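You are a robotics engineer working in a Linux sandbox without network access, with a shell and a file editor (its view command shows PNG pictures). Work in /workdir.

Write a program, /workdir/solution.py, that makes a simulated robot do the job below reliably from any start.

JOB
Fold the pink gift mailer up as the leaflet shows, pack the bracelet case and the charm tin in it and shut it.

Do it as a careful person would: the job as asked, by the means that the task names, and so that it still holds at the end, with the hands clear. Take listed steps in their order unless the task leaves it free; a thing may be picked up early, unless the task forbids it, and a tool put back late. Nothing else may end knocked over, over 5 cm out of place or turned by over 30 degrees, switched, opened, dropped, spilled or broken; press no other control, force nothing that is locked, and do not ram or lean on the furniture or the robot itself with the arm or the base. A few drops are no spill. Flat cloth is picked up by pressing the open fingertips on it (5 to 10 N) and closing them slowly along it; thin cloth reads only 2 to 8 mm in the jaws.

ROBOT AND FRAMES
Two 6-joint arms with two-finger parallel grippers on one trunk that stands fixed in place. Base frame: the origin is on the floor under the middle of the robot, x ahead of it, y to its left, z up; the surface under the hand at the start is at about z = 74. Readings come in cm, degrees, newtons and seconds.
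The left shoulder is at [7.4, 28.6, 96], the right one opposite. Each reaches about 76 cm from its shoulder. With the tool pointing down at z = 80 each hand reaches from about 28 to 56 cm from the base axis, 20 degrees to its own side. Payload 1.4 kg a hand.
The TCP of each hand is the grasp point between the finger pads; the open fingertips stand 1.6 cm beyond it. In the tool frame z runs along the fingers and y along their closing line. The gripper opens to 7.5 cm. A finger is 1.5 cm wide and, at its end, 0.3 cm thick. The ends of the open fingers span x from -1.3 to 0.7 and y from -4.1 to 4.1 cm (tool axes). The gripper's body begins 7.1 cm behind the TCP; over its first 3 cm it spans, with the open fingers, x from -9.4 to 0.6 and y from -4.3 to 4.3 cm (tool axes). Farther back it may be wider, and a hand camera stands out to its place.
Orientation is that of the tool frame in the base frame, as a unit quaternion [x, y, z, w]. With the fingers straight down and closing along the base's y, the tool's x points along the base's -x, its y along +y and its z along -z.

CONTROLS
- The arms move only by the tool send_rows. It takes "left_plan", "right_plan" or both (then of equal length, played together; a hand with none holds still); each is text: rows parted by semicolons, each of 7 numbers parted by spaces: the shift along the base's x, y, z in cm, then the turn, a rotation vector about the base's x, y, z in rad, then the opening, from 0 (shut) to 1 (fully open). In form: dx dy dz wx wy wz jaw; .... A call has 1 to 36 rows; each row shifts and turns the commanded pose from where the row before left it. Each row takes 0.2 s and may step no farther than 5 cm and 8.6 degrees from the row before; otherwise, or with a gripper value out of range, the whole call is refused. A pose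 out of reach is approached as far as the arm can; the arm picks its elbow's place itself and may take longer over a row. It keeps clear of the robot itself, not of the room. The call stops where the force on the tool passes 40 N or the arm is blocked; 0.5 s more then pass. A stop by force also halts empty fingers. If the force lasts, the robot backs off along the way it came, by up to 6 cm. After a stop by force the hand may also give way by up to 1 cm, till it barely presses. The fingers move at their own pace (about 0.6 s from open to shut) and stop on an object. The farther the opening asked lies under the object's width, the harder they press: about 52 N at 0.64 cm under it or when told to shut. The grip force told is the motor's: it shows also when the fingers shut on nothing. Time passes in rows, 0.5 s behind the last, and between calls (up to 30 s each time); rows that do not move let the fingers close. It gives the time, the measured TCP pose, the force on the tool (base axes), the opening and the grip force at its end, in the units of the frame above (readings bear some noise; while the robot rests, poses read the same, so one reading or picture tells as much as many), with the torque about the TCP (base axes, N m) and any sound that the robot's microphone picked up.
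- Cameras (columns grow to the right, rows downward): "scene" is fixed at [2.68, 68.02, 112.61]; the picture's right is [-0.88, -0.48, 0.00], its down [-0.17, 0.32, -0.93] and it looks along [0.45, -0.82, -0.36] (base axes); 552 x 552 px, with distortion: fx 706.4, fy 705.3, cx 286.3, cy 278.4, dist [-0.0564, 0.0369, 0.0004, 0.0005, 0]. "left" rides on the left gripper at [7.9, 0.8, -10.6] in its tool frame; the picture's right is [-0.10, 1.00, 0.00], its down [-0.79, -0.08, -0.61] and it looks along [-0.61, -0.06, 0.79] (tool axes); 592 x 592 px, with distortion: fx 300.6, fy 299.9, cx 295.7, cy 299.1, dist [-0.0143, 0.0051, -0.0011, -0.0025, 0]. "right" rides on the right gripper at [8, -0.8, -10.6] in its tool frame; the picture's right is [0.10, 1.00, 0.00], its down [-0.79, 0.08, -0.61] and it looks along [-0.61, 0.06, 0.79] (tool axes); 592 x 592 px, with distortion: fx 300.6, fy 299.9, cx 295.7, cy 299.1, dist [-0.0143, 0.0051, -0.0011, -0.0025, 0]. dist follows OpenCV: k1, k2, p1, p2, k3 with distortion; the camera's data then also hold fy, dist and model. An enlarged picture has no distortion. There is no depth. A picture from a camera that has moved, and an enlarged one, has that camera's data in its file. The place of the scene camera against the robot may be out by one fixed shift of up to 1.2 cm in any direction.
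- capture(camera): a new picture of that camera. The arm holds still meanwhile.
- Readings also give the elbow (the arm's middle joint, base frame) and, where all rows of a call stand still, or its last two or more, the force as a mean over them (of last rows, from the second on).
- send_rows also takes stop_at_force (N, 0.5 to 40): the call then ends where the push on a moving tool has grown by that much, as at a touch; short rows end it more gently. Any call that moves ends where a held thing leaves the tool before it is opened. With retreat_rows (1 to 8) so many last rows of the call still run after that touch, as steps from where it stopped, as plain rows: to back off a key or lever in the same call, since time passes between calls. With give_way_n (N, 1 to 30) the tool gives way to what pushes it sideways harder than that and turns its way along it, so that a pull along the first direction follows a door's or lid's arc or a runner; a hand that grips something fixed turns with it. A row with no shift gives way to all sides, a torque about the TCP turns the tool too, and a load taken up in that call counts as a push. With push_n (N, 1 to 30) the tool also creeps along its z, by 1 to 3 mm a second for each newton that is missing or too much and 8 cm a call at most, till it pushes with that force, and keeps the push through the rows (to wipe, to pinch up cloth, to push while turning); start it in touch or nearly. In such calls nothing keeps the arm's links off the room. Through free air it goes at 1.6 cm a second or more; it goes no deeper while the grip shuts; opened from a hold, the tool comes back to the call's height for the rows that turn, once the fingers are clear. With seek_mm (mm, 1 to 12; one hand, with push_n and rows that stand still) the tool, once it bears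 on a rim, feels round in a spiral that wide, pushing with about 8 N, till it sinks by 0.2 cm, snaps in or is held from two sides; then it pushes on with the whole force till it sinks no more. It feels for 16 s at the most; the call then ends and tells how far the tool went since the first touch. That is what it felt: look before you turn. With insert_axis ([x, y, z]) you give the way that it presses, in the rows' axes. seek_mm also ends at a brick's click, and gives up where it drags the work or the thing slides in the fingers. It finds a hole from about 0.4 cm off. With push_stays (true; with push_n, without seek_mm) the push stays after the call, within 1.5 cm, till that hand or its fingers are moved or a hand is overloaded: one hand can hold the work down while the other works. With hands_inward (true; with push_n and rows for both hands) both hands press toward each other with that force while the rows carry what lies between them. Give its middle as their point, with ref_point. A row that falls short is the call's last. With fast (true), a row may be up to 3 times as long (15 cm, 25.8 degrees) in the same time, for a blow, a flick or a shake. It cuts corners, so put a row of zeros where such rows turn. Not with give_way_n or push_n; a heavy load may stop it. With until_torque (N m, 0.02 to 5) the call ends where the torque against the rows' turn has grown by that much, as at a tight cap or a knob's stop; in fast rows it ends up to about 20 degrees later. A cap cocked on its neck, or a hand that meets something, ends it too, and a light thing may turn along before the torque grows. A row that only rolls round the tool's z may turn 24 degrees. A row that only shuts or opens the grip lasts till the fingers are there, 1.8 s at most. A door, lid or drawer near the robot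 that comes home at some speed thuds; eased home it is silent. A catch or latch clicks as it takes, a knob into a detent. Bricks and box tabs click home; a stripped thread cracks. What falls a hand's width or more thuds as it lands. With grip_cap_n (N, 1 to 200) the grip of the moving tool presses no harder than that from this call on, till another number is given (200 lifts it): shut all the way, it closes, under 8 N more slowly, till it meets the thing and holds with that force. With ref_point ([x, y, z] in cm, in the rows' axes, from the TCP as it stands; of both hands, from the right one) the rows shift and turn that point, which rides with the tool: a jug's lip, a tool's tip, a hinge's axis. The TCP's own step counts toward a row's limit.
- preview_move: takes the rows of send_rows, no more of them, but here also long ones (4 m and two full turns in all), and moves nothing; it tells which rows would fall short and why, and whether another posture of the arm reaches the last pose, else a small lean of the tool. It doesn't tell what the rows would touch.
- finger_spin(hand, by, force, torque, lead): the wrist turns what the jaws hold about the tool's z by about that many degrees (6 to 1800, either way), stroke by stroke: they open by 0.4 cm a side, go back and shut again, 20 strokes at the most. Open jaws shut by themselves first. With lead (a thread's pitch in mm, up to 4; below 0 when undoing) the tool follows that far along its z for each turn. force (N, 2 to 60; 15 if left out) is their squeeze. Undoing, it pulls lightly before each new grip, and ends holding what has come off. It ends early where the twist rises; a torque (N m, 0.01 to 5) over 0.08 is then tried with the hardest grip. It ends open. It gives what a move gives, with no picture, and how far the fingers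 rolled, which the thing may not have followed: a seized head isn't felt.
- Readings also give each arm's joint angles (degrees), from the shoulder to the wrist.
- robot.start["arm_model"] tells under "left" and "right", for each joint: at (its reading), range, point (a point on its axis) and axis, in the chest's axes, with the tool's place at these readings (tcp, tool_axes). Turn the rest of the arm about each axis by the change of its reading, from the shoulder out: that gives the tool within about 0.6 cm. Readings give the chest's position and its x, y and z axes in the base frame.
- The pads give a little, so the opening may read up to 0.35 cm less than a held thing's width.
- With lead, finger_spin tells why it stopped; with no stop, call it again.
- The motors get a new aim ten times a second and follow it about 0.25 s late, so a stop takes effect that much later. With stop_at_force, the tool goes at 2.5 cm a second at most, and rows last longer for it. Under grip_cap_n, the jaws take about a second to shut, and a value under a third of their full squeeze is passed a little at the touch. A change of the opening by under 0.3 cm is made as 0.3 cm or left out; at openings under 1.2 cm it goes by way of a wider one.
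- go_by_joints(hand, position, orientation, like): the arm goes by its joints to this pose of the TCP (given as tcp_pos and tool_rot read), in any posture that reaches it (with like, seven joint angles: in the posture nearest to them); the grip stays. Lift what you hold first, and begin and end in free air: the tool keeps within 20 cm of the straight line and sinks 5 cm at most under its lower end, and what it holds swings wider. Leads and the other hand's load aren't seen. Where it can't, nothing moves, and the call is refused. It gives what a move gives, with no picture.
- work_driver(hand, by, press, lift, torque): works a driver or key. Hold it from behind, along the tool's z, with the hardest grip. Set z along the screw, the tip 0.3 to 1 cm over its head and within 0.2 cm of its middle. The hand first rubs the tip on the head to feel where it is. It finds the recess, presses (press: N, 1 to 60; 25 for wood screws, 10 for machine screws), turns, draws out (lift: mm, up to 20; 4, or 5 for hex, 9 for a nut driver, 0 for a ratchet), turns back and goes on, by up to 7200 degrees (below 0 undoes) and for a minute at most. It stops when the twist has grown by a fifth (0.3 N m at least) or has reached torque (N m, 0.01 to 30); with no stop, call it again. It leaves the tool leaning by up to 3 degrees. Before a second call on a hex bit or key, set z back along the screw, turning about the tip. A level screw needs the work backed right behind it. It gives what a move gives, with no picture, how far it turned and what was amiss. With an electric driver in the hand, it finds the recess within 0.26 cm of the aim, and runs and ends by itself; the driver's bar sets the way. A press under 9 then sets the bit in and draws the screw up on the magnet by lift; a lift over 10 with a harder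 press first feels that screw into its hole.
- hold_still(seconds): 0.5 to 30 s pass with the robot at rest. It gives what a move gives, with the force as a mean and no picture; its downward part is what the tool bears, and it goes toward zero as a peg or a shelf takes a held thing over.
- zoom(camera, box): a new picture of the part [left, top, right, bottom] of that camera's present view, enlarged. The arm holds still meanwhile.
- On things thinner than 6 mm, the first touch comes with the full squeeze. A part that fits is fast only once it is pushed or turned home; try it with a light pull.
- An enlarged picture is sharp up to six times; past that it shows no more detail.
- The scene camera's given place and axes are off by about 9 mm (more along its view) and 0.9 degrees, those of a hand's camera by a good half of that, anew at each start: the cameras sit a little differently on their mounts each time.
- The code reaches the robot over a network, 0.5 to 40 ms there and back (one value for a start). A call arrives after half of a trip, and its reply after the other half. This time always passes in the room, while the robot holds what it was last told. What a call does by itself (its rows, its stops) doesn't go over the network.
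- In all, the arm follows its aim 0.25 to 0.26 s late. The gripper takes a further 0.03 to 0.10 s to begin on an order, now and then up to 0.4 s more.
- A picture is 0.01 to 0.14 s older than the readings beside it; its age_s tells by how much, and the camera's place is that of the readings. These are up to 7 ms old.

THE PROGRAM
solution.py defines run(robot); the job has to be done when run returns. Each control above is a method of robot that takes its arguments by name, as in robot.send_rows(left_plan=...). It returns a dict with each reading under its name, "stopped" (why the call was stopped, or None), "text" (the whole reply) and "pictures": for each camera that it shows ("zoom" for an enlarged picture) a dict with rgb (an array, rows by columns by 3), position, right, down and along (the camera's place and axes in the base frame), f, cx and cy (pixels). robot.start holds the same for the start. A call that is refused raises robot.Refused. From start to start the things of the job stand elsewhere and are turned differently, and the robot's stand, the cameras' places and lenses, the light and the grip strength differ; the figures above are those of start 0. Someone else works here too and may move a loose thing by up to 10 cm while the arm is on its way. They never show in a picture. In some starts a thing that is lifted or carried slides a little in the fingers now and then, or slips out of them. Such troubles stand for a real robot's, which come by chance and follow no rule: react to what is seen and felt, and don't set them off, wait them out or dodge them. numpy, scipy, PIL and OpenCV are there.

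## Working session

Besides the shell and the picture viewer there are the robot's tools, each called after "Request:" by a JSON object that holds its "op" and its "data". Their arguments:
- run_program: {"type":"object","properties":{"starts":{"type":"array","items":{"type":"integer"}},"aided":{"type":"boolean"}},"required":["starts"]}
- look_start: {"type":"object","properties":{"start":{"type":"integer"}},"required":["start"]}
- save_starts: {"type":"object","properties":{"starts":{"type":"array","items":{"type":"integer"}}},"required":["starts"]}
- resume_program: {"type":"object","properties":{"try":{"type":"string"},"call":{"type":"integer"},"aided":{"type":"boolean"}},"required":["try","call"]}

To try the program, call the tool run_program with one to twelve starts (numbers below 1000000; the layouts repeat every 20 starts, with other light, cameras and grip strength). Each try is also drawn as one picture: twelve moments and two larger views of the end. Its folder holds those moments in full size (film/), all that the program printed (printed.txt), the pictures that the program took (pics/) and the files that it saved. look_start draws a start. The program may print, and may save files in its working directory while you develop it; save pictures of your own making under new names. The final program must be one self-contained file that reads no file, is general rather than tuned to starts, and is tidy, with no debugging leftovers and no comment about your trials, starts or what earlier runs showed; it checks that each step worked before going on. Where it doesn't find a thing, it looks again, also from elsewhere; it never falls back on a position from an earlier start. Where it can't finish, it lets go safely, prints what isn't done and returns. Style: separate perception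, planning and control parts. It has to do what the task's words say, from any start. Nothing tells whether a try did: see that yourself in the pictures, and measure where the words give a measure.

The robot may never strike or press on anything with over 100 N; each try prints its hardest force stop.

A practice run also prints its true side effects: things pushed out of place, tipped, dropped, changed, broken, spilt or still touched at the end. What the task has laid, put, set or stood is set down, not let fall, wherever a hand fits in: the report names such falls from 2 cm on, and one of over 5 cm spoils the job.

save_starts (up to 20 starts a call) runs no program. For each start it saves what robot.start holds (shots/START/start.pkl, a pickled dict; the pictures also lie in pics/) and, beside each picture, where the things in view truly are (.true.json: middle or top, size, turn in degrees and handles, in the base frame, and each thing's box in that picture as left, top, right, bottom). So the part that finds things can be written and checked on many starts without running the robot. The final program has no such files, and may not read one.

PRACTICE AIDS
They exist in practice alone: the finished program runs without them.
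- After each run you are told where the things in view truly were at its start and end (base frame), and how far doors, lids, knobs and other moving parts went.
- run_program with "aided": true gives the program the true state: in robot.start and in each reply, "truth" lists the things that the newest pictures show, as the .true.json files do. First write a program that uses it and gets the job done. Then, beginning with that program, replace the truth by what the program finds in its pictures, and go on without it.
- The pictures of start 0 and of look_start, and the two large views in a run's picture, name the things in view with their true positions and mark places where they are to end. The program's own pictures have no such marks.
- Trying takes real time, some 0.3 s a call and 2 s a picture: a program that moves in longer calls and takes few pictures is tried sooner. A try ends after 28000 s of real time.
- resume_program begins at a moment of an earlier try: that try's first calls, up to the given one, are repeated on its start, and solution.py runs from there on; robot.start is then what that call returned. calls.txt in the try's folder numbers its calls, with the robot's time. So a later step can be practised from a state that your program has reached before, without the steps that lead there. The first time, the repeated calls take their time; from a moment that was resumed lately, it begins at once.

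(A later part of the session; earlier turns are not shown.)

```bash
cd /workdir; for r in 101_start311 091_start202 091_start214; do echo == $r; n=$(grep -n "STEP.*roll the front" runs/$r/log.txt | head -1 | cut -d: -f1); m=$(grep -n "STEP.*wing" runs/$r/log.txt | head -1 | cut -d: -f1); sed -n "${n},${m}p" runs/$r/log.txt | grep "STEP\|TEXT\|STOP\|TROUBLE\|LOOK\| R=\| I=" | cut -c1-170 | head -40; done; sed -n 541,598p runs/111_start502/calls.txt | awk '{printf "%s:%.1f ", $1, $2-p; p=$2} END{print ""}';  sed -n 514,569p runs/111_start503/calls.txt | awk '{printf "%s:%.1f ", $1, $2-p; p=$2} END{print ""}'; sed -n 503,562p runs/111_start505/calls.txt | awk '{printf "%s:%.1f ", $1, $2-p; p=$2} END{print ""}'
```

```text
== 101_start311
STEP #505 roll the front wall and lock its tabs  t=880 [31.9  5.5 -1.3]
LOOK #543 left ok pose[37.  11.5  0.7] err[-0.4 -0.1  0.7] fFE=84(+2.1) fBE=92(-0.1) nFE=87(-5.0) nBE=89(+1.7)
LOOK #574 left ok pose[38.1 12.2  0.1] err[-0.4 -0.   0.1] fFE=83(+1.9) fBE=92(-0.2) nFE=87(+5.7) nBE=88(+0.1)
  #581 roll_front:426  l[-0.6 18.8 1.2] lag[-0.6 0.8 -0.4] F[3. 8. -3.] | R=3 I=12
  #582 roll_front:427  l[-0.5 9.1 9.4] lag[-0.5 0.5 -0.2] F[4. 4. -2.] w3.01 g0 box 38.6 12.2 74.1 y-1 t0 | F=72 R=7 I=16 fS=84 fFE=87
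  #584 roll_front:429  l[-0.3 4.8 9. ] lag[-0.3 -0.1 0.5] F[-1. 3. 7.] w4.99 g1 | R=18 I=25
  #585 roll_front:429  l[-0.3 4. 7.9] lag[-0.3 -0.3 0.5] F[2. 1. 5.] w5.66 g2 | R=36 I=26 fFE=93
  #586 roll_front:434  l[-0.2 4.3 6.7] lag[-0.2 -0.1 0.1] F[0. -1. 2.] w5.14 g2 | F=84 R=62 fFE=89
  #587 roll_front:434  l[-0.2 4.1 5.8] lag[-0.2 -0.2 0.2] F[0. -1. 3.] w4.90 g2 | F=86 R=67 I=35 fS=85 fFE=90
  #588 roll_front:434  l[-0.2 4.3 4.4] lag[-0.2 0.1 0.2] F[-3. -1. 4.] w4.62 g1 | F=87 R=86 I=38 fS=89
  #589 roll_front:434  l[-0.2 4.7 3.3] lag[-0.2 0. 0.2] F[-1. -1. 4.] w3.97 g1 box 38.6 12.2 74.1 y0 t0 | F=88 R=96 I=44 fS=90
  #590 roll_front:434  l[-0.3 5.2 3. ] lag[-0.3 -0.4 0.3] F[-5. -3. 2.] w2.98 g2 | I=53
  #591 roll_front:434  l[-0.3 5.8 2.8] lag[-0.3 -0.4 0.3] F[-6. -3. 0.] w2.38 g3 | I=62
  #592 roll_front:435  l[-0.3 6.7 2.7] lag[-0.3 -0.6 0.4] F[-6. 1. 3.] w1.95 g13 | I=65
  #595 roll_front:442  l[-0.3 7.2 1.2] lag[-0.3 -0.1 0.3] F[1. 0. 6.] w0.85 g51 | F=90 R=70 I=110 fS=88
  #601 work_wall_down:458  r[-4.4 7.6 8.1] lag[0. 0.6 1.4] F[-10. -13. 11.] box 38.7 12.8 74.2 y1 t0 | R=71 I=109
  #602 work_wall_down:460  r[-4.8 6.7 5.5] lag[-0.4 -0.3 -0.8] F[-4. -5. 16.] box 38.8 13.0 74.1 y1 t0 | R=72 I=108
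  TEXT 603 heard: click, click
  #603 work_wall_down:461  l[-0.1 7.6 2. ] lag[-0.1 0.3 -0. ] F[1. 1. -4.] w1.26 g0 | R=84 I=95
  #604 work_wall_down:462  l[-0.1 7.7 2. ] lag[-0.1 0.4 -0. ] F[-5. 3. -0.] w0.90 g27 | I=96
  #624 press_front:483  l[-0.5 7.6 5.6] lag[-0.5 -0. -0.5] F[-2. 1. 24.] box 38.8 13.0 74.2 y1 t0 | R=90 I=89 B=-0 fS=89
  #625 press_front:483  l[-0.5 7.6 5.6] lag[-0.5 -0. -0.4] F[-0. 0. 26.] | R=91 I=88
  #627 press_front:486  l[-0.2 7.3 7.5] lag[-0.2 -0.3 -0.1] F[1. 1. -3.] | R=94 I=86
LOOK #633 right ok pose[38.9 13.  -0.3] err[ 0.1  0.  -1.3] R=94(-8.1) I=86(+7.9) fBE=92(-0.1) nBE=88(-1.0)
STEP #633 fold the near back ear  t=1075 [38.9 13.  -0.3]
LOOK #669 left ok pose[34.6  5.4  1.9] err[-0.5 -0.3  0.9] R=94(-8.0) I=86(+7.9) fBE=92(+2.6) nBE=88(+5.3)
  #673 pinch_front:501  l[-0.2 7.5 4. ] lag[-0.2 0.2 0.2] F[0. -0. 1.] w0.91 g28 box 35.1 5.8 74.1 y2 t0 | I=87
  #683 let_go:142  l[-0.2 7.6 3.8] lag[-0.2 0.3 0. ] F[-1. 1. 3.] w4.02 g0 | R=92
LOOK #690 right ok pose[34.9  5.6  0.9] err[-0.2 -0.2 -1.1] R=92(-6.6) I=87(+6.2) nBE=95(-0.5)
STEP #690 fold the far wing  t=1167 [34.9  5.6  0.9]
== 091_start202
STEP #441 roll the front wall and lock its tabs  t=758 [36.   5.7 -0.8]
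LOOK #475 left ok pose[38.6  6.4  1.7] err[-0.4  0.3  0.7] R=2(-2.6) I=4(+3.8) fFE=87(+2.7) fBE=90(+0.9) nFE=88(+2.1) nBE=89(+2.4)
  #482 roll_front:419  l[-0.3 19.2 1.1] lag[-0.3 1.2 -0.5] F[4. 10. -3.] | R=5 I=7
  #483 roll_front:420  l[-0.4 9. 9.6] lag[-0.4 0.4 -0. ] F[6. 4. -3.] w3.01 g0 box 39.3 5.8 74.1 y-1 t0 | F=74 R=10 I=11
  #485 roll_front:422  l[-0.4 4.9 9.2] lag[-0.4 0. 0.6] F[-1. 3. 5.] w4.99 g0 | R=21 I=18 fFE=92
  #486 roll_front:422  l[-0.3 4.1 8.2] lag[-0.3 -0.2 0.8] F[-5. 1. 6.] w5.65 g2 | R=38 fFE=94
  #487 roll_front:427  l[-0.2 4.3 7. ] lag[-0.2 -0.1 0.5] F[3. -0. 4.] w5.13 g2 | F=86 R=61 fFE=90
  #488 roll_front:427  l[-0.3 4.2 6.2] lag[-0.3 -0.1 0.7] F[2. -1. 6.] w4.88 g2 | R=63 I=30
  #489 roll_front:427  l[-0.3 4.2 4.8] lag[-0.3 -0. 0.6] F[-4. -1. 6.] w4.86 g2 | R=79 I=34 fS=88 fFE=89
  #490 roll_front:427  l[-0.2 4.5 3.8] lag[-0.2 -0.1 0.7] F[-5. 1. 7.] w4.05 g2 | F=88 R=90 I=40 fS=89
  #491 roll_front:427  l[-0.3 5.2 3.3] lag[-0.3 -0.4 0.6] F[-5. -3. 4.] w3.00 g2 | R=94 I=51
  #492 roll_front:427  l[-0.3 5.7 3.1] lag[-0.3 -0.5 0.7] F[-6. -2. 3.] w2.35 g2 box 39.3 6.0 74.1 y0 t0 | F=89 R=96 I=58
  #493 roll_front:428  l[-0.2 6.9 3. ] lag[-0.2 -0.4 0.7] F[-6. 3. 3.] w1.84 g12 | I=65
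  #495 roll_front:433  l[-0.2 6.8 1.5] lag[-0.2 -0.5 0.6] F[-1. -1. 5.] w2.83 g1 | I=64
  #496 roll_front:435  l[-0.2 7.3 1.4] lag[-0.2 0. 0.5] F[1. -0. 7.] w0.85 g50 | F=90 R=74 I=107
  #498 roll_front:439  r[-8.5 -2. 1.4] lag[0.2 -0.2 -0.1] F[-0. -1. -2.] w3.01 g0 box 39.4 6.1 74.2 y0 t1 | R=74
  #503 work_wall_down:453  r[-4.7 6.4 5.6] lag[-0.3 -0.6 -0.7] F[-3. -2. 16.] | I=105 B=-1
  TEXT 504 heard: click, click
  #504 work_wall_down:454  l[-0.2 7.3 2.2] lag[-0.2 -0. 0.2] F[1. 0. -3.] w1.24 g0 | R=82 I=97
  #505 work_wall_down:455  l[-0.2 7.4 2.2] lag[-0.2 0.1 0.2] F[-5. 3. -0.] w0.89 g27 box 39.5 6.2 74.2 y1 t0 | R=83
  #526 press_front:476  l[-0.3 7.4 5.7] lag[-0.3 -0.2 -0.4] F[2. -1. 20.] box 39.5 6.2 74.1 y1 t0 | R=88 I=92 B=0 fFE=91
  #527 press_front:476  l[-0.3 7.4 5.7] lag[-0.3 -0.2 -0.2] F[2. -1. 23.] | R=90 I=89
  #530 press_front:479  l[-0.2 7.3 7.7] lag[-0.2 -0.3 0.1] F[1. -1. -2.] | R=93 I=86 fFE=90
LOOK #536 right ok pose[39.1  6.4  1.2] err[-0.4  0.3  0.2] R=93(-7.3) I=86(+7.2) fBE=90(-0.8) nBE=89(-1.0)
STEP #536 fold the near back ear  t=907 [39.1  6.4  1.2]
  #540 pinch_front:487  l[-0.1 7.4 4.2] lag[-0.1 0.1 0.4] F[2. -1. 1.] w0.92 g28 | I=88
  #550 let_go:141  l[-0.1 7.4 4. ] lag[-0.1 0.1 0.2] F[-3. 2. 2.] w4.00 g0 | R=92
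LOOK #557 right ok pose[39.   6.5  1.1] err[-0.5  0.4  0.1] R=92(-5.9) I=88(+5.8) nBE=95(-0.5)
STEP #557 fold the far wing  t=953 [39.   6.5  1.1]
== 091_start214
STEP #405 roll the front wall and lock its tabs  t=718 [36.3  5.5  0.4]
LOOK #437 left ok pose[38.1  6.5  0.8] err[-0.8 -0.2 -0.2] fFE=85(+1.4) fBE=94(+0.5) nFE=87(+2.7) nBE=91(+1.3)
  #444 roll_front:419  l[-0.4 18.7 1.1] lag[-0.4 0.7 -0.5] F[4. 8. -3.] | R=2 I=12
  #445 roll_front:420  l[-0.2 9.1 9.2] lag[-0.2 0.5 -0.4] F[5. 3. -2.] w2.96 g0 | F=72 R=7 I=17 fS=84 fFE=87
  #447 roll_front:422  l[-0.2 4.9 8.9] lag[-0.2 -0. 0.4] F[-0. 3. 6.] w4.95 g1 | R=17 I=26 fFE=91
  #448 roll_front:422  l[-0.2 4.2 7.9] lag[-0.2 -0.1 0.5] F[-1. 1. 6.] w5.62 g2 | R=34 I=28 fFE=93 nFE=91
  #449 roll_front:427  l[-0.1 4.2 6.9] lag[-0.1 -0.2 0.4] F[-4. -0. 5.] w5.34 g2 | F=88 R=54 nFE=90
  #450 roll_front:427  l[-0. 4.1 5.9] lag[-0. -0.2 0.3] F[-2. -0. 5.] w5.07 g2 | R=65 I=34 fS=85
  #451 roll_front:427  l[-0. 4.5 4.4] lag[-0. 0.2 0.2] F[-4. -1. 4.] w4.80 g2 | R=84 I=39 fS=88 fFE=89
  #452 roll_front:427  l[0. 4.7 3.4] lag[0. 0.1 0.3] F[1. -0. 5.] w3.98 g1 | R=96 I=44 fS=90
  #453 roll_front:427  l[-0. 5.3 3.1] lag[-0. -0.3 0.4] F[-5. -1. 4.] w3.04 g2 | I=53
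  #454 roll_front:427  l[-0. 5.9 2.8] lag[-0. -0.3 0.4] F[-5. -1. 4.] w2.34 g3 | F=89 I=63
  #456 roll_front:429  l[-0. 6.8 2.7] lag[-0. -0.5 0.9] F[-1. 1. 14.] w1.95 g16 | I=64
  #458 roll_front:435  l[-0. 7.3 1.1] lag[-0. 0. 0.2] F[-4. 2. 7.] w0.86 g54 box 39.0 6.8 74.1 y1 t0 | R=77 I=103 fS=89
  #465 work_wall_down:453  r[-4.7 6.3 5.6] lag[-0.3 -0.7 -0.7] F[-2. -3. 14.] box 39.0 6.8 74.2 y1 t1 | R=79 I=102 B=-1
  TEXT 466 heard: click, click
  #466 work_wall_down:454  l[0. 7.3 1.9] lag[0. 0. -0.1] F[2. -0. -3.] w1.36 g0 | R=85 I=94
  #467 work_wall_down:455  l[-0. 7.3 2. ] lag[-0. 0. -0.] F[-0. 1. -0.] w0.90 g30 | I=95
  #486 press_front:476  l[-0.1 7.4 5.8] lag[-0.1 -0.2 -0.5] F[-1. 2. 22.] | R=92 I=88
  #487 press_front:476  l[-0.2 7.5 5.7] lag[-0.2 -0.1 -0.4] F[2. -2. 25.] | R=93 I=86 fS=90
  #488 press_front:476  l[-0.3 7.6 5.6] lag[-0.3 -0. -0.4] F[1. -1. 26.] | R=94 I=85
LOOK #496 right ok pose[38.3  6.6  0.4] err[-0.7 -0.2 -0.6] R=95(-9.1) I=84(+9.1) fBE=94(-0.3) nBE=91(-0.9)
STEP #496 fold the far wing  t=865 [38.3  6.6  0.4]
541:902.3 542:5.2 543:5.1 544:1.3 545:1.8 546:1.1 547:1.1 548:2.6 549:3.5 550:1.5 551:1.4 552:1.1 553:1.4 554:1.0 555:1.1 556:1.1 557:1.2 558:0.9 559:1.3 560:2.0 561:1.5 562:1.7 563:1.6 564:1.3 565:1.1 566:5.4 567:1.1 568:1.1 569:1.1 570:1.6 571:2.5 572:1.3 573:1.0 574:1.6 575:1.3 576:0.8 577:5.6 578:1.6 579:1.3 580:1.1 581:3.8 582:0.9 583:0.7 584:0.8 585:0.7 586:0.7 587:0.7 588:0.8 589:0.7 590:0.7 591:1.5 592:1.0 593:4.5 594:1.3 595:1.0 596:4.1 597:4.4 598:0.0 
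514:882.6 515:5.5 516:5.3 517:1.4 518:1.7 519:1.1 520:1.1 521:2.5 522:3.5 523:2.0 524:1.4 525:1.1 526:0.9 527:0.9 528:1.1 529:1.1 530:1.1 531:0.9 532:1.3 533:2.0 534:1.5 535:1.7 536:1.5 537:1.5 538:1.1 539:5.5 540:1.1 541:1.1 542:1.2 543:1.5 544:2.3 545:1.3 546:0.9 547:1.5 548:1.1 549:0.8 550:5.3 551:1.5 552:1.3 553:1.1 554:3.8 555:0.9 556:0.7 557:0.7 558:0.7 559:0.7 560:0.7 561:0.7 562:0.7 563:1.6 564:4.5 565:1.3 566:0.9 567:3.5 568:4.8 569:0.0 
503:844.7 504:4.8 505:5.2 506:1.3 507:1.7 508:1.2 509:1.1 510:2.5 511:3.6 512:1.5 513:1.3 514:1.2 515:1.4 516:1.4 517:1.7 518:1.6 519:1.1 520:1.0 521:1.3 522:1.9 523:1.5 524:1.4 525:1.1 526:5.3 527:1.2 528:1.1 529:1.1 530:1.6 531:2.3 532:1.3 533:0.9 534:1.7 535:2.2 536:1.3 537:0.9 538:1.8 539:1.1 540:0.7 541:5.4 542:1.5 543:1.3 544:1.2 545:3.7 546:0.9 547:0.8 548:0.7 549:0.7 550:0.7 551:0.7 552:0.8 553:0.7 554:0.7 555:1.6 556:0.9 557:4.5 558:1.4 559:1.0 560:3.9 561:4.6 562:0.0 
```

Request:
{"op": "run_program", "data": {"starts": [610,611,612,613,614,615,616,617,618,619]}}

```text
start 610: the program ran to its end; ended at 1651 s after 953 calls; force stops 1, the hardest at 40 N; side effects: none; picture: runs/112_start610/film.png
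truly, at the start (base frame, cm): pink gift mailer middle [32.3, 10.9, 74.1], turned 173.0 degrees; bracelet case middle [34.4, -29.5, 74.9], turned -153.0 degrees; pink gift mailer inside top [32.2, 10.7, 74.3], turned 173.0 degrees; charm tin middle [32.4, 39.2, 74.8], turned 90.0 degrees; pink gift mailer lid middle [29.9, -9.5, 74.1], turned to 0.0 degrees (shut 90.0, open 0.0); pink gift mailer back wall middle [31.1, 0.4, 74.1], turned to -0.0 degrees (shut 90.0, open 0.0); pink gift mailer right lid wing middle [19.6, -8.7, 74.1], turned to 0.0 degrees (shut 90.0, open 0.0); pink gift mailer right back ear middle [19.7, 2.0, 74.1], turned to 0.0 degrees (shut 90.0, open 0.0); pink gift mailer wall top middle [33.8, 24.5, 74.1], turned to -0.0 degrees (shut 90.0, open 0.0); pink gift mailer front wall middle [33.5, 21.3, 74.1], turned to -0.0 degrees (shut 90.0, open 0.0); pink gift mailer inner wall middle [34.2, 27.6, 74.1], turned to -0.0 degrees (shut 90.0, open 0.0); pink gift mailer lid flap middle [28.8, -19.0, 74.1], turned to 0.0 degrees (shut 90.0, open 0.0); pink gift mailer left lid wing middle [40.2, -11.0, 74.1], turned to 0.0 degrees (shut 90.0, open 0.0); pink gift mailer left back ear middle [42.5, -0.6, 74.1], turned to 0.0 degrees (shut 90.0, open 0.0); pink gift mailer right front ear middle [22.0, 22.4, 74.1], turned to -0.0 degrees (shut 90.0, open 0.0); pink gift mailer right side middle [20.8, 12.2, 74.1], turned to -0.0 degrees (shut 90.0, open 0.0)
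truly, at the end (base frame, cm): pink gift mailer middle [40.5, 5.6, 74.1], turned -178.0 degrees; pink gift mailer inside top [40.5, 5.4, 74.3], turned -178.0 degrees; pink gift mailer wall top middle [40.2, 13.0, 79.9], turned to 89.7 degrees (shut 90.0, open 0.0); pink gift mailer front wall middle [40.2, 13.3, 77.0], turned to 89.5 degrees (shut 90.0, open 0.0); pink gift mailer inner wall middle [40.2, 12.6, 77.0], turned to 89.5 degrees (shut 90.0, open 0.0); pink gift mailer lid flap middle [40.2, 12.1, 77.3], turned to 87.0 degrees (shut 90.0, open 0.0); folding leaflet middle [60.1, 39.0, 87.3], turned 90.0 degrees; pink gift mailer right side middle [31.8, 5.2, 77.0], turned to 89.4 degrees (shut 90.0, open 0.0); pink gift mailer right lid wing middle [32.5, 4.9, 77.6], turned to 95.7 degrees (shut 90.0, open 0.0); pink gift mailer lid middle [40.5, 4.9, 79.8], turned to 92.8 degrees (shut 90.0, open 0.0); pink gift mailer right back ear middle [35.1, -2.0, 77.0], turned to 89.5 degrees (shut 90.0, open 0.0); pink gift mailer left lid wing middle [48.5, 5.6, 77.6], turned to 95.5 degrees (shut 90.0, open 0.0); pink gift mailer left side middle [49.2, 6.0, 77.0], turned to 89.4 degrees (shut 90.0, open 0.0); pink gift mailer back wall middle [40.8, -2.1, 77.0], turned to 87.9 degrees (shut 90.0, open 0.0); pink gift mailer left back ear middle [46.5, -1.5, 77.0], turned to 89.6 degrees (shut 90.0, open 0.0)
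truly, parts that move: pink gift mailer lid turns from 90 (shut) to 0 (open) degrees: 0 at the start, -0.8 to 92.8 on the way, 92.8 at the end; pink gift mailer back wall turns from 90 (shut) to 0 (open) degrees: -0 at the start, -1.5 to 90.5 on the way, 87.9 at the end; pink gift mailer right lid wing turns from 90 (shut) to 0 (open) degrees: 0 at the start, -0.1 to 161.4 on the way, 95.7 at the end; pink gift mailer right back ear turns from 90 (shut) to 0 (open) degrees: 0 at the start, -17.7 to 167.2 on the way, 89.5 at the end; pink gift mailer wall top turns from 90 (shut) to 0 (open) degrees: -0 at the start, -0 to 90.9 on the way, 89.7 at the end; pink gift mailer front wall turns from 90 (shut) to 0 (open) degrees: -0 at the start, -0.2 to 90.7 on the way, 89.5 at the end; pink gift mailer inner wall turns from 90 (shut) to 0 (open) degrees: -0 at the start, -0.5 to 121.7 on the way, 89.5 at the end; pink gift mailer lid flap turns from 90 (shut) to 0 (open) degrees: 0 at the start, 0 to 116.2 on the way, 87 at the end
Backing off: a wait was cut short: stopped (left hand): the force on the tool passed its limit at 40 N (the readings are from after the stop); the commanded pose is now the measured one.
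The mailer is folded, packed and shut.

start 611: the program ran to its end; ended at 1798 s after 1072 calls; force stops 1, the hardest at 40 N; side effects: none; picture: runs/112_start611/film.png
truly, at the start (base frame, cm): pink gift mailer middle [32.3, -1.7, 74.1], turned 168.0 degrees; bracelet case middle [36.0, -46.5, 74.9], turned 1.0 degrees; pink gift mailer inside top [32.3, -1.9, 74.3], turned 168.0 degrees; charm tin middle [25.7, 30.0, 74.8], turned -16.0 degrees; pink gift mailer right front ear middle [23.1, 10.7, 74.1], turned to -0.0 degrees (shut 90.0, open 0.0); pink gift mailer right side middle [21.0, 0.6, 74.1], turned to -0.0 degrees (shut 90.0, open 0.0); pink gift mailer front wall middle [34.4, 8.6, 74.1], turned to -0.0 degrees (shut 90.0, open 0.0); pink gift mailer lid middle [28.1, -21.8, 74.1], turned to 0.0 degrees (shut 90.0, open 0.0); pink gift mailer back wall middle [30.2, -12.0, 74.1], turned to -0.0 degrees (shut 90.0, open 0.0); pink gift mailer wall top middle [35.1, 11.7, 74.1], turned to -0.0 degrees (shut 90.0, open 0.0); pink gift mailer inner wall middle [35.7, 14.8, 74.1], turned to -0.0 degrees (shut 90.0, open 0.0); pink gift mailer right lid wing middle [17.9, -20.0, 74.1], turned to 0.0 degrees (shut 90.0, open 0.0); pink gift mailer left lid wing middle [38.2, -24.3, 74.1], turned to 0.0 degrees (shut 90.0, open 0.0); pink gift mailer right back ear middle [19.0, -9.4, 74.1], turned to 0.0 degrees (shut 90.0, open 0.0); pink gift mailer lid flap middle [26.2, -31.2, 74.1], turned to 0.0 degrees (shut 90.0, open 0.0); pink gift mailer left back ear middle [41.5, -14.1, 74.1], turned to 0.0 degrees (shut 90.0, open 0.0)
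truly, at the end (base frame, cm): pink gift mailer middle [39.5, 6.4, 74.1], turned 180.0 degrees; pink gift mailer inside top [39.5, 6.2, 74.3], turned 180.0 degrees; pink gift mailer wall top middle [39.5, 13.7, 79.8], turned to 91.3 degrees (shut 90.0, open 0.0); pink gift mailer right front ear middle [33.8, 13.7, 77.0], turned to 89.6 degrees (shut 90.0, open 0.0); pink gift mailer front wall middle [39.5, 14.1, 77.0], turned to 89.5 degrees (shut 90.0, open 0.0); pink gift mailer inner wall middle [39.5, 13.4, 77.0], turned to 88.0 degrees (shut 90.0, open 0.0); pink gift mailer lid flap middle [39.5, 12.9, 77.3], turned to 87.1 degrees (shut 90.0, open 0.0); pink gift mailer left front ear middle [45.3, 13.7, 77.0], turned to 89.6 degrees (shut 90.0, open 0.0); mailer leaflet middle [60.3, -24.1, 87.3], turned -99.0 degrees; pink gift mailer right side middle [30.8, 6.4, 77.0], turned to 89.5 degrees (shut 90.0, open 0.0); pink gift mailer right lid wing middle [31.5, 6.0, 77.6], turned to 95.8 degrees (shut 90.0, open 0.0); pink gift mailer lid middle [39.5, 5.7, 79.8], turned to 92.7 degrees (shut 90.0, open 0.0); folding leaflet middle [60.1, 24.0, 87.3], turned 90.0 degrees; pink gift mailer left lid wing middle [47.4, 6.0, 77.6], turned to 97.0 degrees (shut 90.0, open 0.0); pink gift mailer left side middle [48.2, 6.4, 77.0], turned to 89.5 degrees (shut 90.0, open 0.0); pink gift mailer right back ear middle [33.8, -0.9, 77.0], turned to 89.5 degrees (shut 90.0, open 0.0)
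truly, parts that move: pink gift mailer right front ear turns from 90 (shut) to 0 (open) degrees: -0 at the start, -4.8 to 161.8 on the way, 89.6 at the end; pink gift mailer right side turns from 90 (shut) to 0 (open) degrees: -0 at the start, -0 to 137.1 on the way, 89.5 at the end; pink gift mailer front wall turns from 90 (shut) to 0 (open) degrees: -0 at the start, -0.2 to 90.7 on the way, 89.5 at the end; pink gift mailer lid turns from 90 (shut) to 0 (open) degrees: 0 at the start, -0.7 to 92.7 on the way, 92.7 at the end; pink gift mailer back wall turns from 90 (shut) to 0 (open) degrees: -0 at the start, -1.4 to 90.5 on the way, 87.8 at the end; pink gift mailer wall top turns from 90 (shut) to 0 (open) degrees: -0 at the start, -0 to 92.4 on the way, 91.3 at the end; pink gift mailer inner wall turns from 90 (shut) to 0 (open) degrees: -0 at the start, -0.6 to 123.2 on the way, 88 at the end; pink gift mailer right lid wing turns from 90 (shut) to 0 (open) degrees: 0 at the start, 0 to 161.3 on the way, 95.8 at the end
Backing off: a move was cut short: stopped in row 3 (left hand): the force on the tool passed its limit at 40 N (the readings are from after the stop); the commanded pose is now the measured one.
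The mailer is folded, packed and shut.

start 612: the program ran to its end; ended at 1442 s after 810 calls; force stops 0; side effects: none; picture: runs/112_start612/film.png
truly, at the start (base frame, cm): pink gift mailer middle [45.3, 4.5, 74.1], turned 160.0 degrees; bracelet case middle [61.5, -47.0, 74.9], turned 59.0 degrees; pink gift mailer inside top [45.2, 4.3, 74.3], turned 160.0 degrees; charm tin middle [42.8, 44.7, 74.8], turned 98.0 degrees; pink gift mailer right side middle [34.4, 8.4, 74.1], turned to -0.0 degrees (shut 90.0, open 0.0); pink gift mailer right front ear middle [37.9, 18.0, 74.1], turned to -0.0 degrees (shut 90.0, open 0.0); pink gift mailer right back ear middle [31.0, -1.3, 74.1], turned to 0.0 degrees (shut 90.0, open 0.0); pink gift mailer front wall middle [48.8, 14.4, 74.1], turned to -0.0 degrees (shut 90.0, open 0.0); pink gift mailer wall top middle [49.9, 17.4, 74.1], turned to -0.0 degrees (shut 90.0, open 0.0); pink gift mailer inner wall middle [50.9, 20.4, 74.1], turned to -0.0 degrees (shut 90.0, open 0.0); pink gift mailer back wall middle [41.8, -5.4, 74.1], turned to -0.0 degrees (shut 90.0, open 0.0); pink gift mailer lid flap middle [35.2, -23.8, 74.1], turned to 0.0 degrees (shut 90.0, open 0.0); pink gift mailer right lid wing middle [28.5, -11.7, 74.1], turned to 0.0 degrees (shut 90.0, open 0.0); pink gift mailer left side middle [56.1, 0.6, 74.1], turned to -0.0 degrees (shut 90.0, open 0.0); pink gift mailer left front ear middle [59.6, 10.3, 74.1], turned to -0.0 degrees (shut 90.0, open 0.0); pink gift mailer lid middle [38.4, -14.8, 74.1], turned to -0.0 degrees (shut 90.0, open 0.0)
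truly, at the end (base frame, cm): pink gift mailer middle [43.1, 6.5, 74.1], turned 179.0 degrees; pink gift mailer inside top [43.1, 6.4, 74.3], turned 179.0 degrees; pink gift mailer wall top middle [43.3, 13.9, 79.8], turned to 90.7 degrees (shut 90.0, open 0.0); pink gift mailer front wall middle [43.3, 14.2, 77.0], turned to 89.5 degrees (shut 90.0, open 0.0); pink gift mailer inner wall middle [43.3, 13.5, 77.0], turned to 88.8 degrees (shut 90.0, open 0.0); pink gift mailer lid flap middle [43.3, 13.1, 77.3], turned to 86.9 degrees (shut 90.0, open 0.0); pink gift mailer left front ear middle [49.0, 13.8, 77.0], turned to 89.6 degrees (shut 90.0, open 0.0); pink gift mailer right side middle [34.5, 6.7, 77.0], turned to 89.4 degrees (shut 90.0, open 0.0); pink gift mailer right lid wing middle [35.1, 6.3, 77.6], turned to 94.6 degrees (shut 90.0, open 0.0); pink gift mailer lid middle [43.1, 5.8, 79.8], turned to 92.6 degrees (shut 90.0, open 0.0); pink gift mailer left lid wing middle [51.2, 6.0, 77.6], turned to 94.6 degrees (shut 90.0, open 0.0); pink gift mailer right back ear middle [37.3, -0.7, 77.0], turned to 89.5 degrees (shut 90.0, open 0.0); pink gift mailer left side middle [51.8, 6.4, 77.0], turned to 89.4 degrees (shut 90.0, open 0.0); pink gift mailer back wall middle [43.0, -1.2, 77.0], turned to 87.8 degrees (shut 90.0, open 0.0); pink gift mailer left back ear middle [48.7, -0.9, 77.0], turned to 89.5 degrees (shut 90.0, open 0.0)
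truly, parts that move: pink gift mailer right side turns from 90 (shut) to 0 (open) degrees: -0 at the start, -0 to 136.6 on the way, 89.4 at the end; pink gift mailer right front ear turns from 90 (shut) to 0 (open) degrees: -0 at the start, -3.9 to 163 on the way, 89.6 at the end; pink gift mailer right back ear turns from 90 (shut) to 0 (open) degrees: 0 at the start, -3.8 to 166.3 on the way, 89.5 at the end; pink gift mailer front wall turns from 90 (shut) to 0 (open) degrees: -0 at the start, -0.2 to 90.5 on the way, 89.5 at the end; pink gift mailer wall top turns from 90 (shut) to 0 (open) degrees: -0 at the start, -0.6 to 91.6 on the way, 90.7 at the end; pink gift mailer inner wall turns from 90 (shut) to 0 (open) degrees: -0 at the start, -0.4 to 123.1 on the way, 88.8 at the end; pink gift mailer back wall turns from 90 (shut) to 0 (open) degrees: -0 at the start, -1.3 to 90.5 on the way, 87.8 at the end; pink gift mailer lid flap turns from 90 (shut) to 0 (open) degrees: 0 at the start, 0 to 113.8 on the way, 86.9 at the end
The mailer is folded, packed and shut.

start 613: the program ran to its end; ended at 1896 s after 1147 calls; force stops 0; side effects: none; picture: runs/112_start613/film.png
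truly, at the start (base frame, cm): pink gift mailer middle [36.3, -1.9, 74.1], turned -170.0 degrees; bracelet case middle [45.0, -59.0, 74.9], turned -133.0 degrees; pink gift mailer inside top [36.3, -2.1, 74.3], turned -170.0 degrees; charm tin middle [22.8, 24.7, 74.8], turned 17.0 degrees; pink gift mailer front wall middle [34.4, 8.5, 74.1], turned to -0.0 degrees (shut 90.0, open 0.0); pink gift mailer wall top middle [33.9, 11.6, 74.1], turned to -0.0 degrees (shut 90.0, open 0.0); pink gift mailer inner wall middle [33.3, 14.7, 74.1], turned to -0.0 degrees (shut 90.0, open 0.0); pink gift mailer right front ear middle [23.2, 6.1, 74.1], turned to -0.0 degrees (shut 90.0, open 0.0); pink gift mailer left front ear middle [45.8, 10.3, 74.1], turned to -0.0 degrees (shut 90.0, open 0.0); pink gift mailer right side middle [25.0, -3.9, 74.1], turned to -0.0 degrees (shut 90.0, open 0.0); pink gift mailer left side middle [47.6, 0.2, 74.1], turned to -0.0 degrees (shut 90.0, open 0.0); pink gift mailer back wall middle [38.2, -12.3, 74.1], turned to -0.0 degrees (shut 90.0, open 0.0); pink gift mailer right back ear middle [26.8, -14.0, 74.1], turned to 0.0 degrees (shut 90.0, open 0.0); pink gift mailer left back ear middle [49.5, -9.9, 74.1], turned to 0.0 degrees (shut 90.0, open 0.0); folding leaflet middle [60.1, 24.0, 87.3], turned 90.0 degrees; pink gift mailer lid flap middle [41.7, -31.5, 74.1], turned to 0.0 degrees (shut 90.0, open 0.0)
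truly, at the end (base frame, cm): pink gift mailer middle [40.5, 6.3, 74.1], turned 180.0 degrees; pink gift mailer inside top [40.5, 6.2, 74.3], turned 180.0 degrees; pink gift mailer right front ear middle [34.8, 13.7, 77.0], turned to 89.6 degrees (shut 90.0, open 0.0); pink gift mailer wall top middle [40.6, 13.7, 79.8], turned to 90.9 degrees (shut 90.0, open 0.0); pink gift mailer front wall middle [40.6, 14.0, 77.0], turned to 89.5 degrees (shut 90.0, open 0.0); pink gift mailer inner wall middle [40.6, 13.3, 77.0], turned to 88.3 degrees (shut 90.0, open 0.0); pink gift mailer lid flap middle [40.6, 12.9, 77.2], turned to 86.7 degrees (shut 90.0, open 0.0); pink gift mailer left front ear middle [46.3, 13.7, 77.0], turned to 89.6 degrees (shut 90.0, open 0.0); pink gift mailer right side middle [31.9, 6.3, 77.0], turned to 89.4 degrees (shut 90.0, open 0.0); pink gift mailer right lid wing middle [32.5, 5.9, 77.5], turned to 94.5 degrees (shut 90.0, open 0.0); folding leaflet middle [60.1, 24.0, 87.3], turned 90.0 degrees; pink gift mailer lid middle [40.5, 5.6, 79.7], turned to 93.1 degrees (shut 90.0, open 0.0); mailer leaflet middle [64.9, -21.5, 87.3], turned -86.0 degrees; pink gift mailer left lid wing middle [48.5, 5.9, 77.6], turned to 95.3 degrees (shut 90.0, open 0.0); pink gift mailer left side middle [49.2, 6.3, 77.0], turned to 89.4 degrees (shut 90.0, open 0.0); pink gift mailer right back ear middle [34.8, -1.0, 77.0], turned to 89.5 degrees (shut 90.0, open 0.0)
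truly, parts that move: pink gift mailer front wall turns from 90 (shut) to 0 (open) degrees: -0 at the start, -0.2 to 90.6 on the way, 89.5 at the end; pink gift mailer wall top turns from 90 (shut) to 0 (open) degrees: -0 at the start, -0 to 92.1 on the way, 90.9 at the end; pink gift mailer inner wall turns from 90 (shut) to 0 (open) degrees: -0 at the start, -0.9 to 122.2 on the way, 88.3 at the end; pink gift mailer right front ear turns from 90 (shut) to 0 (open) degrees: -0 at the start, -2.4 to 166.3 on the way, 89.6 at the end; pink gift mailer left front ear turns from 90 (shut) to 0 (open) degrees: -0 at the start, -3.3 to 149.3 on the way, 89.6 at the end; pink gift mailer right side turns from 90 (shut) to 0 (open) degrees: -0 at the start, -0 to 135.7 on the way, 89.4 at the end; pink gift mailer left side turns from 90 (shut) to 0 (open) degrees: -0 at the start, -0 to 136.1 on the way, 89.4 at the end; pink gift mailer back wall turns from 90 (shut) to 0 (open) degrees: -0 at the start, -1.6 to 90.5 on the way, 87.9 at the end
The mailer is folded, packed and shut.

start 614: the program ran to its end; ended at 1906 s after 1112 calls; force stops 2, the hardest at 40 N; side effects: none; picture: runs/112_start614/film.png
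truly, at the start (base frame, cm): pink gift mailer middle [38.2, 3.9, 74.1], turned 177.0 degrees; bracelet case middle [41.8, -40.7, 74.9], turned 24.0 degrees; pink gift mailer inside top [38.2, 3.7, 74.3], turned 177.0 degrees; charm tin middle [38.3, 33.7, 74.8], turned -66.0 degrees; pink gift mailer lid flap middle [36.8, -26.2, 74.1], turned to 0.0 degrees (shut 90.0, open 0.0); pink gift mailer right lid wing middle [26.8, -16.5, 74.1], turned to 0.0 degrees (shut 90.0, open 0.0); pink gift mailer lid middle [37.2, -16.6, 74.1], turned to 0.0 degrees (shut 90.0, open 0.0); folding leaflet middle [65.1, 39.0, 87.3], turned 90.0 degrees; pink gift mailer inner wall middle [38.9, 20.7, 74.1], turned to -0.0 degrees (shut 90.0, open 0.0); pink gift mailer left lid wing middle [47.6, -17.4, 74.1], turned to 0.0 degrees (shut 90.0, open 0.0); pink gift mailer wall top middle [38.8, 17.6, 74.1], turned to -0.0 degrees (shut 90.0, open 0.0); pink gift mailer right back ear middle [26.2, -5.9, 74.1], turned to 0.0 degrees (shut 90.0, open 0.0); pink gift mailer front wall middle [38.7, 14.4, 74.1], turned to -0.0 degrees (shut 90.0, open 0.0)
truly, at the end (base frame, cm): pink gift mailer middle [40.7, 6.4, 74.1], turned -178.0 degrees; pink gift mailer inside top [40.7, 6.2, 74.3], turned -178.0 degrees; pink gift mailer right front ear middle [34.8, 13.6, 77.0], turned to 89.6 degrees (shut 90.0, open 0.0); pink gift mailer wall top middle [40.5, 13.7, 79.8], turned to 91.3 degrees (shut 90.0, open 0.0); pink gift mailer front wall middle [40.5, 14.1, 77.0], turned to 89.5 degrees (shut 90.0, open 0.0); pink gift mailer inner wall middle [40.5, 13.4, 77.0], turned to 88.4 degrees (shut 90.0, open 0.0); pink gift mailer lid flap middle [40.5, 12.9, 77.3], turned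 to 86.7 degrees (shut 90.0, open 0.0); pink gift mailer left front ear middle [46.2, 13.9, 77.0], turned to 89.6 degrees (shut 90.0, open 0.0); pink gift mailer right side middle [32.0, 6.1, 77.0], turned to 89.4 degrees (shut 90.0, open 0.0); pink gift mailer right lid wing middle [32.7, 5.7, 77.6], turned to 93.4 degrees (shut 90.0, open 0.0); pink gift mailer lid middle [40.7, 5.7, 79.8], turned to 92.7 degrees (shut 90.0, open 0.0); folding leaflet middle [65.1, 39.0, 87.3], turned 90.0 degrees; pink gift mailer right back ear middle [35.2, -1.1, 77.0], turned to 89.5 degrees (shut 90.0, open 0.0); pink gift mailer left lid wing middle [48.8, 6.2, 77.6], turned to 93.9 degrees (shut 90.0, open 0.0); pink gift mailer left side middle [49.4, 6.6, 77.0], turned to 89.4 degrees (shut 90.0, open 0.0); pink gift mailer back wall middle [40.9, -1.4, 77.0], turned to 87.8 degrees (shut 90.0, open 0.0)
truly, parts that move: pink gift mailer lid flap turns from 90 (shut) to 0 (open) degrees: 0 at the start, 0 to 116.6 on the way, 86.7 at the end; pink gift mailer right lid wing turns from 90 (shut) to 0 (open) degrees: 0 at the start, 0 to 156.8 on the way, 93.4 at the end; pink gift mailer lid turns from 90 (shut) to 0 (open) degrees: 0 at the start, -0.7 to 92.7 on the way, 92.7 at the end; pink gift mailer inner wall turns from 90 (shut) to 0 (open) degrees: -0 at the start, -0.8 to 120.8 on the way, 88.4 at the end; pink gift mailer left lid wing turns from 90 (shut) to 0 (open) degrees: 0 at the start, 0 to 160.5 on the way, 93.9 at the end; pink gift mailer wall top turns from 90 (shut) to 0 (open) degrees: -0 at the start, -0 to 92 on the way, 91.3 at the end; pink gift mailer right back ear turns from 90 (shut) to 0 (open) degrees: 0 at the start, 0 to 168 on the way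, 89.5 at the end; pink gift mailer front wall turns from 90 (shut) to 0 (open) degrees: -0 at the start, -0.2 to 90.7 on the way, 89.5 at the end
Backing off: a move was cut short: stopped in row 7 (left hand): the force on the tool passed its limit at 40 N (the readings are from after the stop); the commanded pose is now the measured one.
Backing off: a move was cut short: stopped in row 7 (left hand): the force on the tool passed its limit at 40 N (the readings are from after the stop); the commanded pose is now the measured one.
The mailer is folded, packed and shut.

start 615: the program ran to its end; ended at 1502 s after 833 calls; force stops 0; side effects: none; picture: runs/112_start615/film.png
truly, at the start (base frame, cm): pink gift mailer middle [42.7, 2.5, 74.1], turned 169.0 degrees; bracelet case middle [48.2, -43.5, 74.9], turned -16.0 degrees; pink gift mailer inside top [42.7, 2.4, 74.3], turned 169.0 degrees; charm tin middle [41.7, 36.6, 74.8], turned -91.0 degrees; pink gift mailer right front ear middle [33.4, 14.8, 74.1], turned to -0.0 degrees (shut 90.0, open 0.0); pink gift mailer wall top middle [45.4, 16.0, 74.1], turned to -0.0 degrees (shut 90.0, open 0.0); pink gift mailer front wall middle [44.8, 12.9, 74.1], turned to -0.0 degrees (shut 90.0, open 0.0); pink gift mailer inner wall middle [46.0, 19.1, 74.1], turned to -0.0 degrees (shut 90.0, open 0.0); pink gift mailer right side middle [31.4, 4.8, 74.1], turned to -0.0 degrees (shut 90.0, open 0.0); pink gift mailer left front ear middle [56.0, 10.4, 74.1], turned to -0.0 degrees (shut 90.0, open 0.0); pink gift mailer right back ear middle [29.4, -5.3, 74.1], turned to 0.0 degrees (shut 90.0, open 0.0); pink gift mailer left side middle [54.0, 0.3, 74.1], turned to -0.0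 degrees (shut 90.0, open 0.0); pink gift mailer back wall middle [40.7, -7.8, 74.1], turned to -0.0 degrees (shut 90.0, open 0.0); pink gift mailer lid flap middle [36.9, -27.0, 74.1], turned to 0.0 degrees (shut 90.0, open 0.0); pink gift mailer left back ear middle [52.0, -9.8, 74.1], turned to 0.0 degrees (shut 90.0, open 0.0); pink gift mailer right lid wing middle [28.5, -15.9, 74.1], turned to 0.0 degrees (shut 90.0, open 0.0)
truly, at the end (base frame, cm): pink gift mailer middle [38.2, 6.1, 74.1], turned 180.0 degrees; pink gift mailer wall top middle [38.3, 13.5, 79.9], turned to 89.8 degrees (shut 90.0, open 0.0); pink gift mailer front wall middle [38.3, 13.8, 77.0], turned to 89.5 degrees (shut 90.0, open 0.0); pink gift mailer inner wall middle [38.3, 13.1, 77.0], turned to 89.5 degrees (shut 90.0, open 0.0); pink gift mailer lid flap middle [38.3, 12.7, 77.4], turned to 87.6 degrees (shut 90.0, open 0.0); pink gift mailer left front ear middle [44.0, 13.4, 77.0], turned to 89.6 degrees (shut 90.0, open 0.0); pink gift mailer right side middle [29.5, 6.2, 77.0], turned to 89.3 degrees (shut 90.0, open 0.0); pink gift mailer right lid wing middle [30.2, 5.8, 77.7], turned to 94.1 degrees (shut 90.0, open 0.0); pink gift mailer lid middle [38.2, 5.4, 79.8], turned to 92.2 degrees (shut 90.0, open 0.0); pink gift mailer right back ear middle [32.4, -1.2, 77.0], turned to 89.5 degrees (shut 90.0, open 0.0); pink gift mailer left lid wing middle [46.2, 5.7, 77.7], turned to 94.5 degrees (shut 90.0, open 0.0); pink gift mailer back wall middle [38.1, -1.6, 77.0], turned to 87.8 degrees (shut 90.0, open 0.0); pink gift mailer left side middle [46.9, 6.1, 77.0], turned to 89.3 degrees (shut 90.0, open 0.0); pink gift mailer left back ear middle [43.9, -1.3, 77.0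], turned to 89.5 degrees (shut 90.0, open 0.0); folding leaflet middle [70.1, 34.0, 87.3], turned 90.0 degrees
truly, parts that move: pink gift mailer right front ear turns from 90 (shut) to 0 (open) degrees: -0 at the start, -12.6 to 163.7 on the way, 89.6 at the end; pink gift mailer wall top turns from 90 (shut) to 0 (open) degrees: -0 at the start, -0 to 90.9 on the way, 89.8 at the end; pink gift mailer front wall turns from 90 (shut) to 0 (open) degrees: -0 at the start, -0.2 to 90.5 on the way, 89.5 at the end; pink gift mailer inner wall turns from 90 (shut) to 0 (open) degrees: -0 at the start, -0.6 to 123 on the way, 89.5 at the end; pink gift mailer right side turns from 90 (shut) to 0 (open) degrees: -0 at the start, -0.1 to 140.7 on the way, 89.3 at the end; pink gift mailer left front ear turns from 90 (shut) to 0 (open) degrees: -0 at the start, -6.4 to 154.4 on the way, 89.6 at the end; pink gift mailer right back ear turns from 90 (shut) to 0 (open) degrees: 0 at the start, -12.5 to 167.4 on the way, 89.5 at the end; pink gift mailer left side turns from 90 (shut) to 0 (open) degrees: -0 at the start, -0.1 to 137.8 on the way, 89.3 at the end
The mailer is folded, packed and shut.

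start 616: the program ran to its end; ended at 1525 s after 872 calls; force stops 0; side effects: none; picture: runs/112_start616/film.png
truly, at the start (base frame, cm): pink gift mailer middle [39.7, 8.4, 74.1], turned -173.0 degrees; bracelet case middle [46.2, -36.7, 74.9], turned -113.0 degrees; pink gift mailer inside top [39.7, 8.3, 74.3], turned -173.0 degrees; charm tin middle [35.6, 41.0, 74.8], turned -71.0 degrees; pink gift mailer front wall middle [38.5, 18.9, 74.1], turned to -0.0 degrees (shut 90.0, open 0.0); pink gift mailer wall top middle [38.1, 22.1, 74.1], turned to -0.0 degrees (shut 90.0, open 0.0); pink gift mailer inner wall middle [37.7, 25.2, 74.1], turned to -0.0 degrees (shut 90.0, open 0.0); pink gift mailer right front ear middle [27.1, 17.3, 74.1], turned to -0.0 degrees (shut 90.0, open 0.0); pink gift mailer right side middle [28.2, 7.1, 74.1], turned to -0.0 degrees (shut 90.0, open 0.0); pink gift mailer left front ear middle [49.9, 19.9, 74.1], turned to -0.0 degrees (shut 90.0, open 0.0); pink gift mailer left side middle [51.1, 9.7, 74.1], turned to -0.0 degrees (shut 90.0, open 0.0); pink gift mailer back wall middle [40.9, -2.0, 74.1], turned to -0.0 degrees (shut 90.0, open 0.0); pink gift mailer right back ear middle [29.4, -3.1, 74.1], turned to 0.0 degrees (shut 90.0, open 0.0); pink gift mailer left back ear middle [52.3, -0.4, 74.1], turned to 0.0 degrees (shut 90.0, open 0.0); pink gift mailer lid flap middle [43.1, -21.4, 74.1], turned to 0.0 degrees (shut 90.0, open 0.0); pink gift mailer lid middle [42.0, -12.0, 74.1], turned to 0.0 degrees (shut 90.0, open 0.0)
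truly, at the end (base frame, cm): pink gift mailer middle [40.8, 5.8, 74.1], turned 179.0 degrees; pink gift mailer inside top [40.8, 5.6, 74.3], turned 179.0 degrees; pink gift mailer wall top middle [40.9, 13.1, 79.9], turned to 88.5 degrees (shut 90.0, open 0.0); pink gift mailer front wall middle [40.9, 13.5, 77.0], turned to 89.5 degrees (shut 90.0, open 0.0); pink gift mailer inner wall middle [40.9, 12.7, 77.1], turned to 90.8 degrees (shut 90.0, open 0.0); pink gift mailer lid flap middle [40.9, 12.3, 77.2], turned to 86.9 degrees (shut 90.0, open 0.0); pink gift mailer right side middle [32.2, 5.9, 77.0], turned to 89.4 degrees (shut 90.0, open 0.0); pink gift mailer right lid wing middle [32.8, 5.5, 77.6], turned to 94.8 degrees (shut 90.0, open 0.0); pink gift mailer lid middle [40.8, 5.1, 79.7], turned to 92.9 degrees (shut 90.0, open 0.0); folding leaflet middle [65.1, 34.0, 87.3], turned 90.0 degrees; pink gift mailer right back ear middle [35.0, -1.5, 77.0], turned to 89.6 degrees (shut 90.0, open 0.0); pink gift mailer back wall middle [40.8, -2.0, 77.0], turned to 87.9 degrees (shut 90.0, open 0.0); pink gift mailer left lid wing middle [48.9, 5.3, 77.6], turned to 93.0 degrees (shut 90.0, open 0.0); pink gift mailer left side middle [49.5, 5.7, 77.0], turned to 89.4 degrees (shut 90.0, open 0.0); pink gift mailer left back ear middle [46.5, -1.6, 77.0], turned to 89.6 degrees (shut 90.0, open 0.0)
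truly, parts that move: pink gift mailer front wall turns from 90 (shut) to 0 (open) degrees: -0 at the start, -0.2 to 90.5 on the way, 89.5 at the end; pink gift mailer wall top turns from 90 (shut) to 0 (open) degrees: -0 at the start, -0 to 89.6 on the way, 88.5 at the end; pink gift mailer inner wall turns from 90 (shut) to 0 (open) degrees: -0 at the start, -0.5 to 127.8 on the way, 90.8 at the end; pink gift mailer right front ear turns from 90 (shut) to 0 (open) degrees: -0 at the start, -5.7 to 160.9 on the way, 89.6 at the end; pink gift mailer right side turns from 90 (shut) to 0 (open) degrees: -0 at the start, -0 to 137.5 on the way, 89.4 at the end; pink gift mailer left front ear turns from 90 (shut) to 0 (open) degrees: -0 at the start, -14.9 to 148.6 on the way, 89.6 at the end; pink gift mailer left side turns from 90 (shut) to 0 (open) degrees: -0 at the start, -0 to 141.9 on the way, 89.4 at the end; pink gift mailer back wall turns from 90 (shut) to 0 (open) degrees: -0 at the start, -1.4 to 90.6 on the way, 87.9 at the end
The mailer is folded, packed and shut.

start 617: the program ran to its end; ended at 1570 s after 925 calls; force stops 0; side effects: none; picture: runs/112_start617/film.png
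truly, at the start (base frame, cm): pink gift mailer middle [33.8, 0.1, 74.1], turned 151.0 degrees; bracelet case middle [38.8, -32.7, 74.9], turned -11.0 degrees; pink gift mailer inside top [33.7, 0.0, 74.3], turned 151.0 degrees; charm tin middle [46.5, 37.7, 74.8], turned -3.0 degrees; pink gift mailer back wall middle [28.6, -9.1, 74.1], turned to -0.0 degrees (shut 90.0, open 0.0); pink gift mailer inner wall middle [42.1, 14.8, 74.1], turned to -0.0 degrees (shut 90.0, open 0.0); pink gift mailer wall top middle [40.5, 12.1, 74.1], turned to -0.0 degrees (shut 90.0, open 0.0); pink gift mailer right front ear middle [28.8, 14.7, 74.1], turned to -0.0 degrees (shut 90.0, open 0.0); pink gift mailer left back ear middle [38.8, -14.5, 74.1], turned to 0.0 degrees (shut 90.0, open 0.0); pink gift mailer front wall middle [39.0, 9.3, 74.1], turned to -0.0 degrees (shut 90.0, open 0.0); pink gift mailer lid middle [23.7, -17.8, 74.1], turned to -0.0 degrees (shut 90.0, open 0.0); pink gift mailer left lid wing middle [32.6, -23.1, 74.1], turned to 0.0 degrees (shut 90.0, open 0.0); pink gift mailer left side middle [43.8, -5.5, 74.1], turned to -0.0 degrees (shut 90.0, open 0.0); pink gift mailer right back ear middle [18.8, -3.2, 74.1], turned to 0.0 degrees (shut 90.0, open 0.0); pink gift mailer right side middle [23.8, 5.8, 74.1], turned to -0.0 degrees (shut 90.0, open 0.0); pink gift mailer right lid wing middle [14.5, -13.0, 74.1], turned to 0.0 degrees (shut 90.0, open 0.0)
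truly, at the end (base frame, cm): pink gift mailer middle [41.7, 6.0, 74.1], turned 180.0 degrees; pink gift mailer inside top [41.7, 5.9, 74.3], turned 180.0 degrees; pink gift mailer wall top middle [41.8, 13.4, 79.8], turned to 90.5 degrees (shut 90.0, open 0.0); pink gift mailer front wall middle [41.8, 13.7, 77.0], turned to 89.5 degrees (shut 90.0, open 0.0); pink gift mailer inner wall middle [41.8, 13.0, 77.0], turned to 88.8 degrees (shut 90.0, open 0.0); pink gift mailer lid flap middle [41.8, 12.6, 77.2], turned to 86.8 degrees (shut 90.0, open 0.0); pink gift mailer left front ear middle [47.5, 13.3, 77.0], turned to 89.6 degrees (shut 90.0, open 0.0); pink gift mailer right side middle [33.0, 6.1, 77.0], turned to 89.4 degrees (shut 90.0, open 0.0); pink gift mailer right lid wing middle [33.8, 5.7, 77.6], turned to 96.4 degrees (shut 90.0, open 0.0); pink gift mailer lid middle [41.7, 5.3, 79.7], turned to 93.0 degrees (shut 90.0, open 0.0); folding leaflet middle [65.1, 29.0, 87.3], turned 90.0 degrees; pink gift mailer right back ear middle [35.9, -1.3, 77.0], turned to 89.5 degrees (shut 90.0, open 0.0); pink gift mailer left lid wing middle [49.7, 5.6, 77.6], turned to 95.3 degrees (shut 90.0, open 0.0); pink gift mailer left side middle [50.4, 6.0, 77.0], turned to 89.4 degrees (shut 90.0, open 0.0); pink gift mailer back wall middle [41.7, -1.7, 77.0], turned to 87.9 degrees (shut 90.0, open 0.0); mailer leaflet middle [67.4, -19.8, 87.3], turned -85.0 degrees
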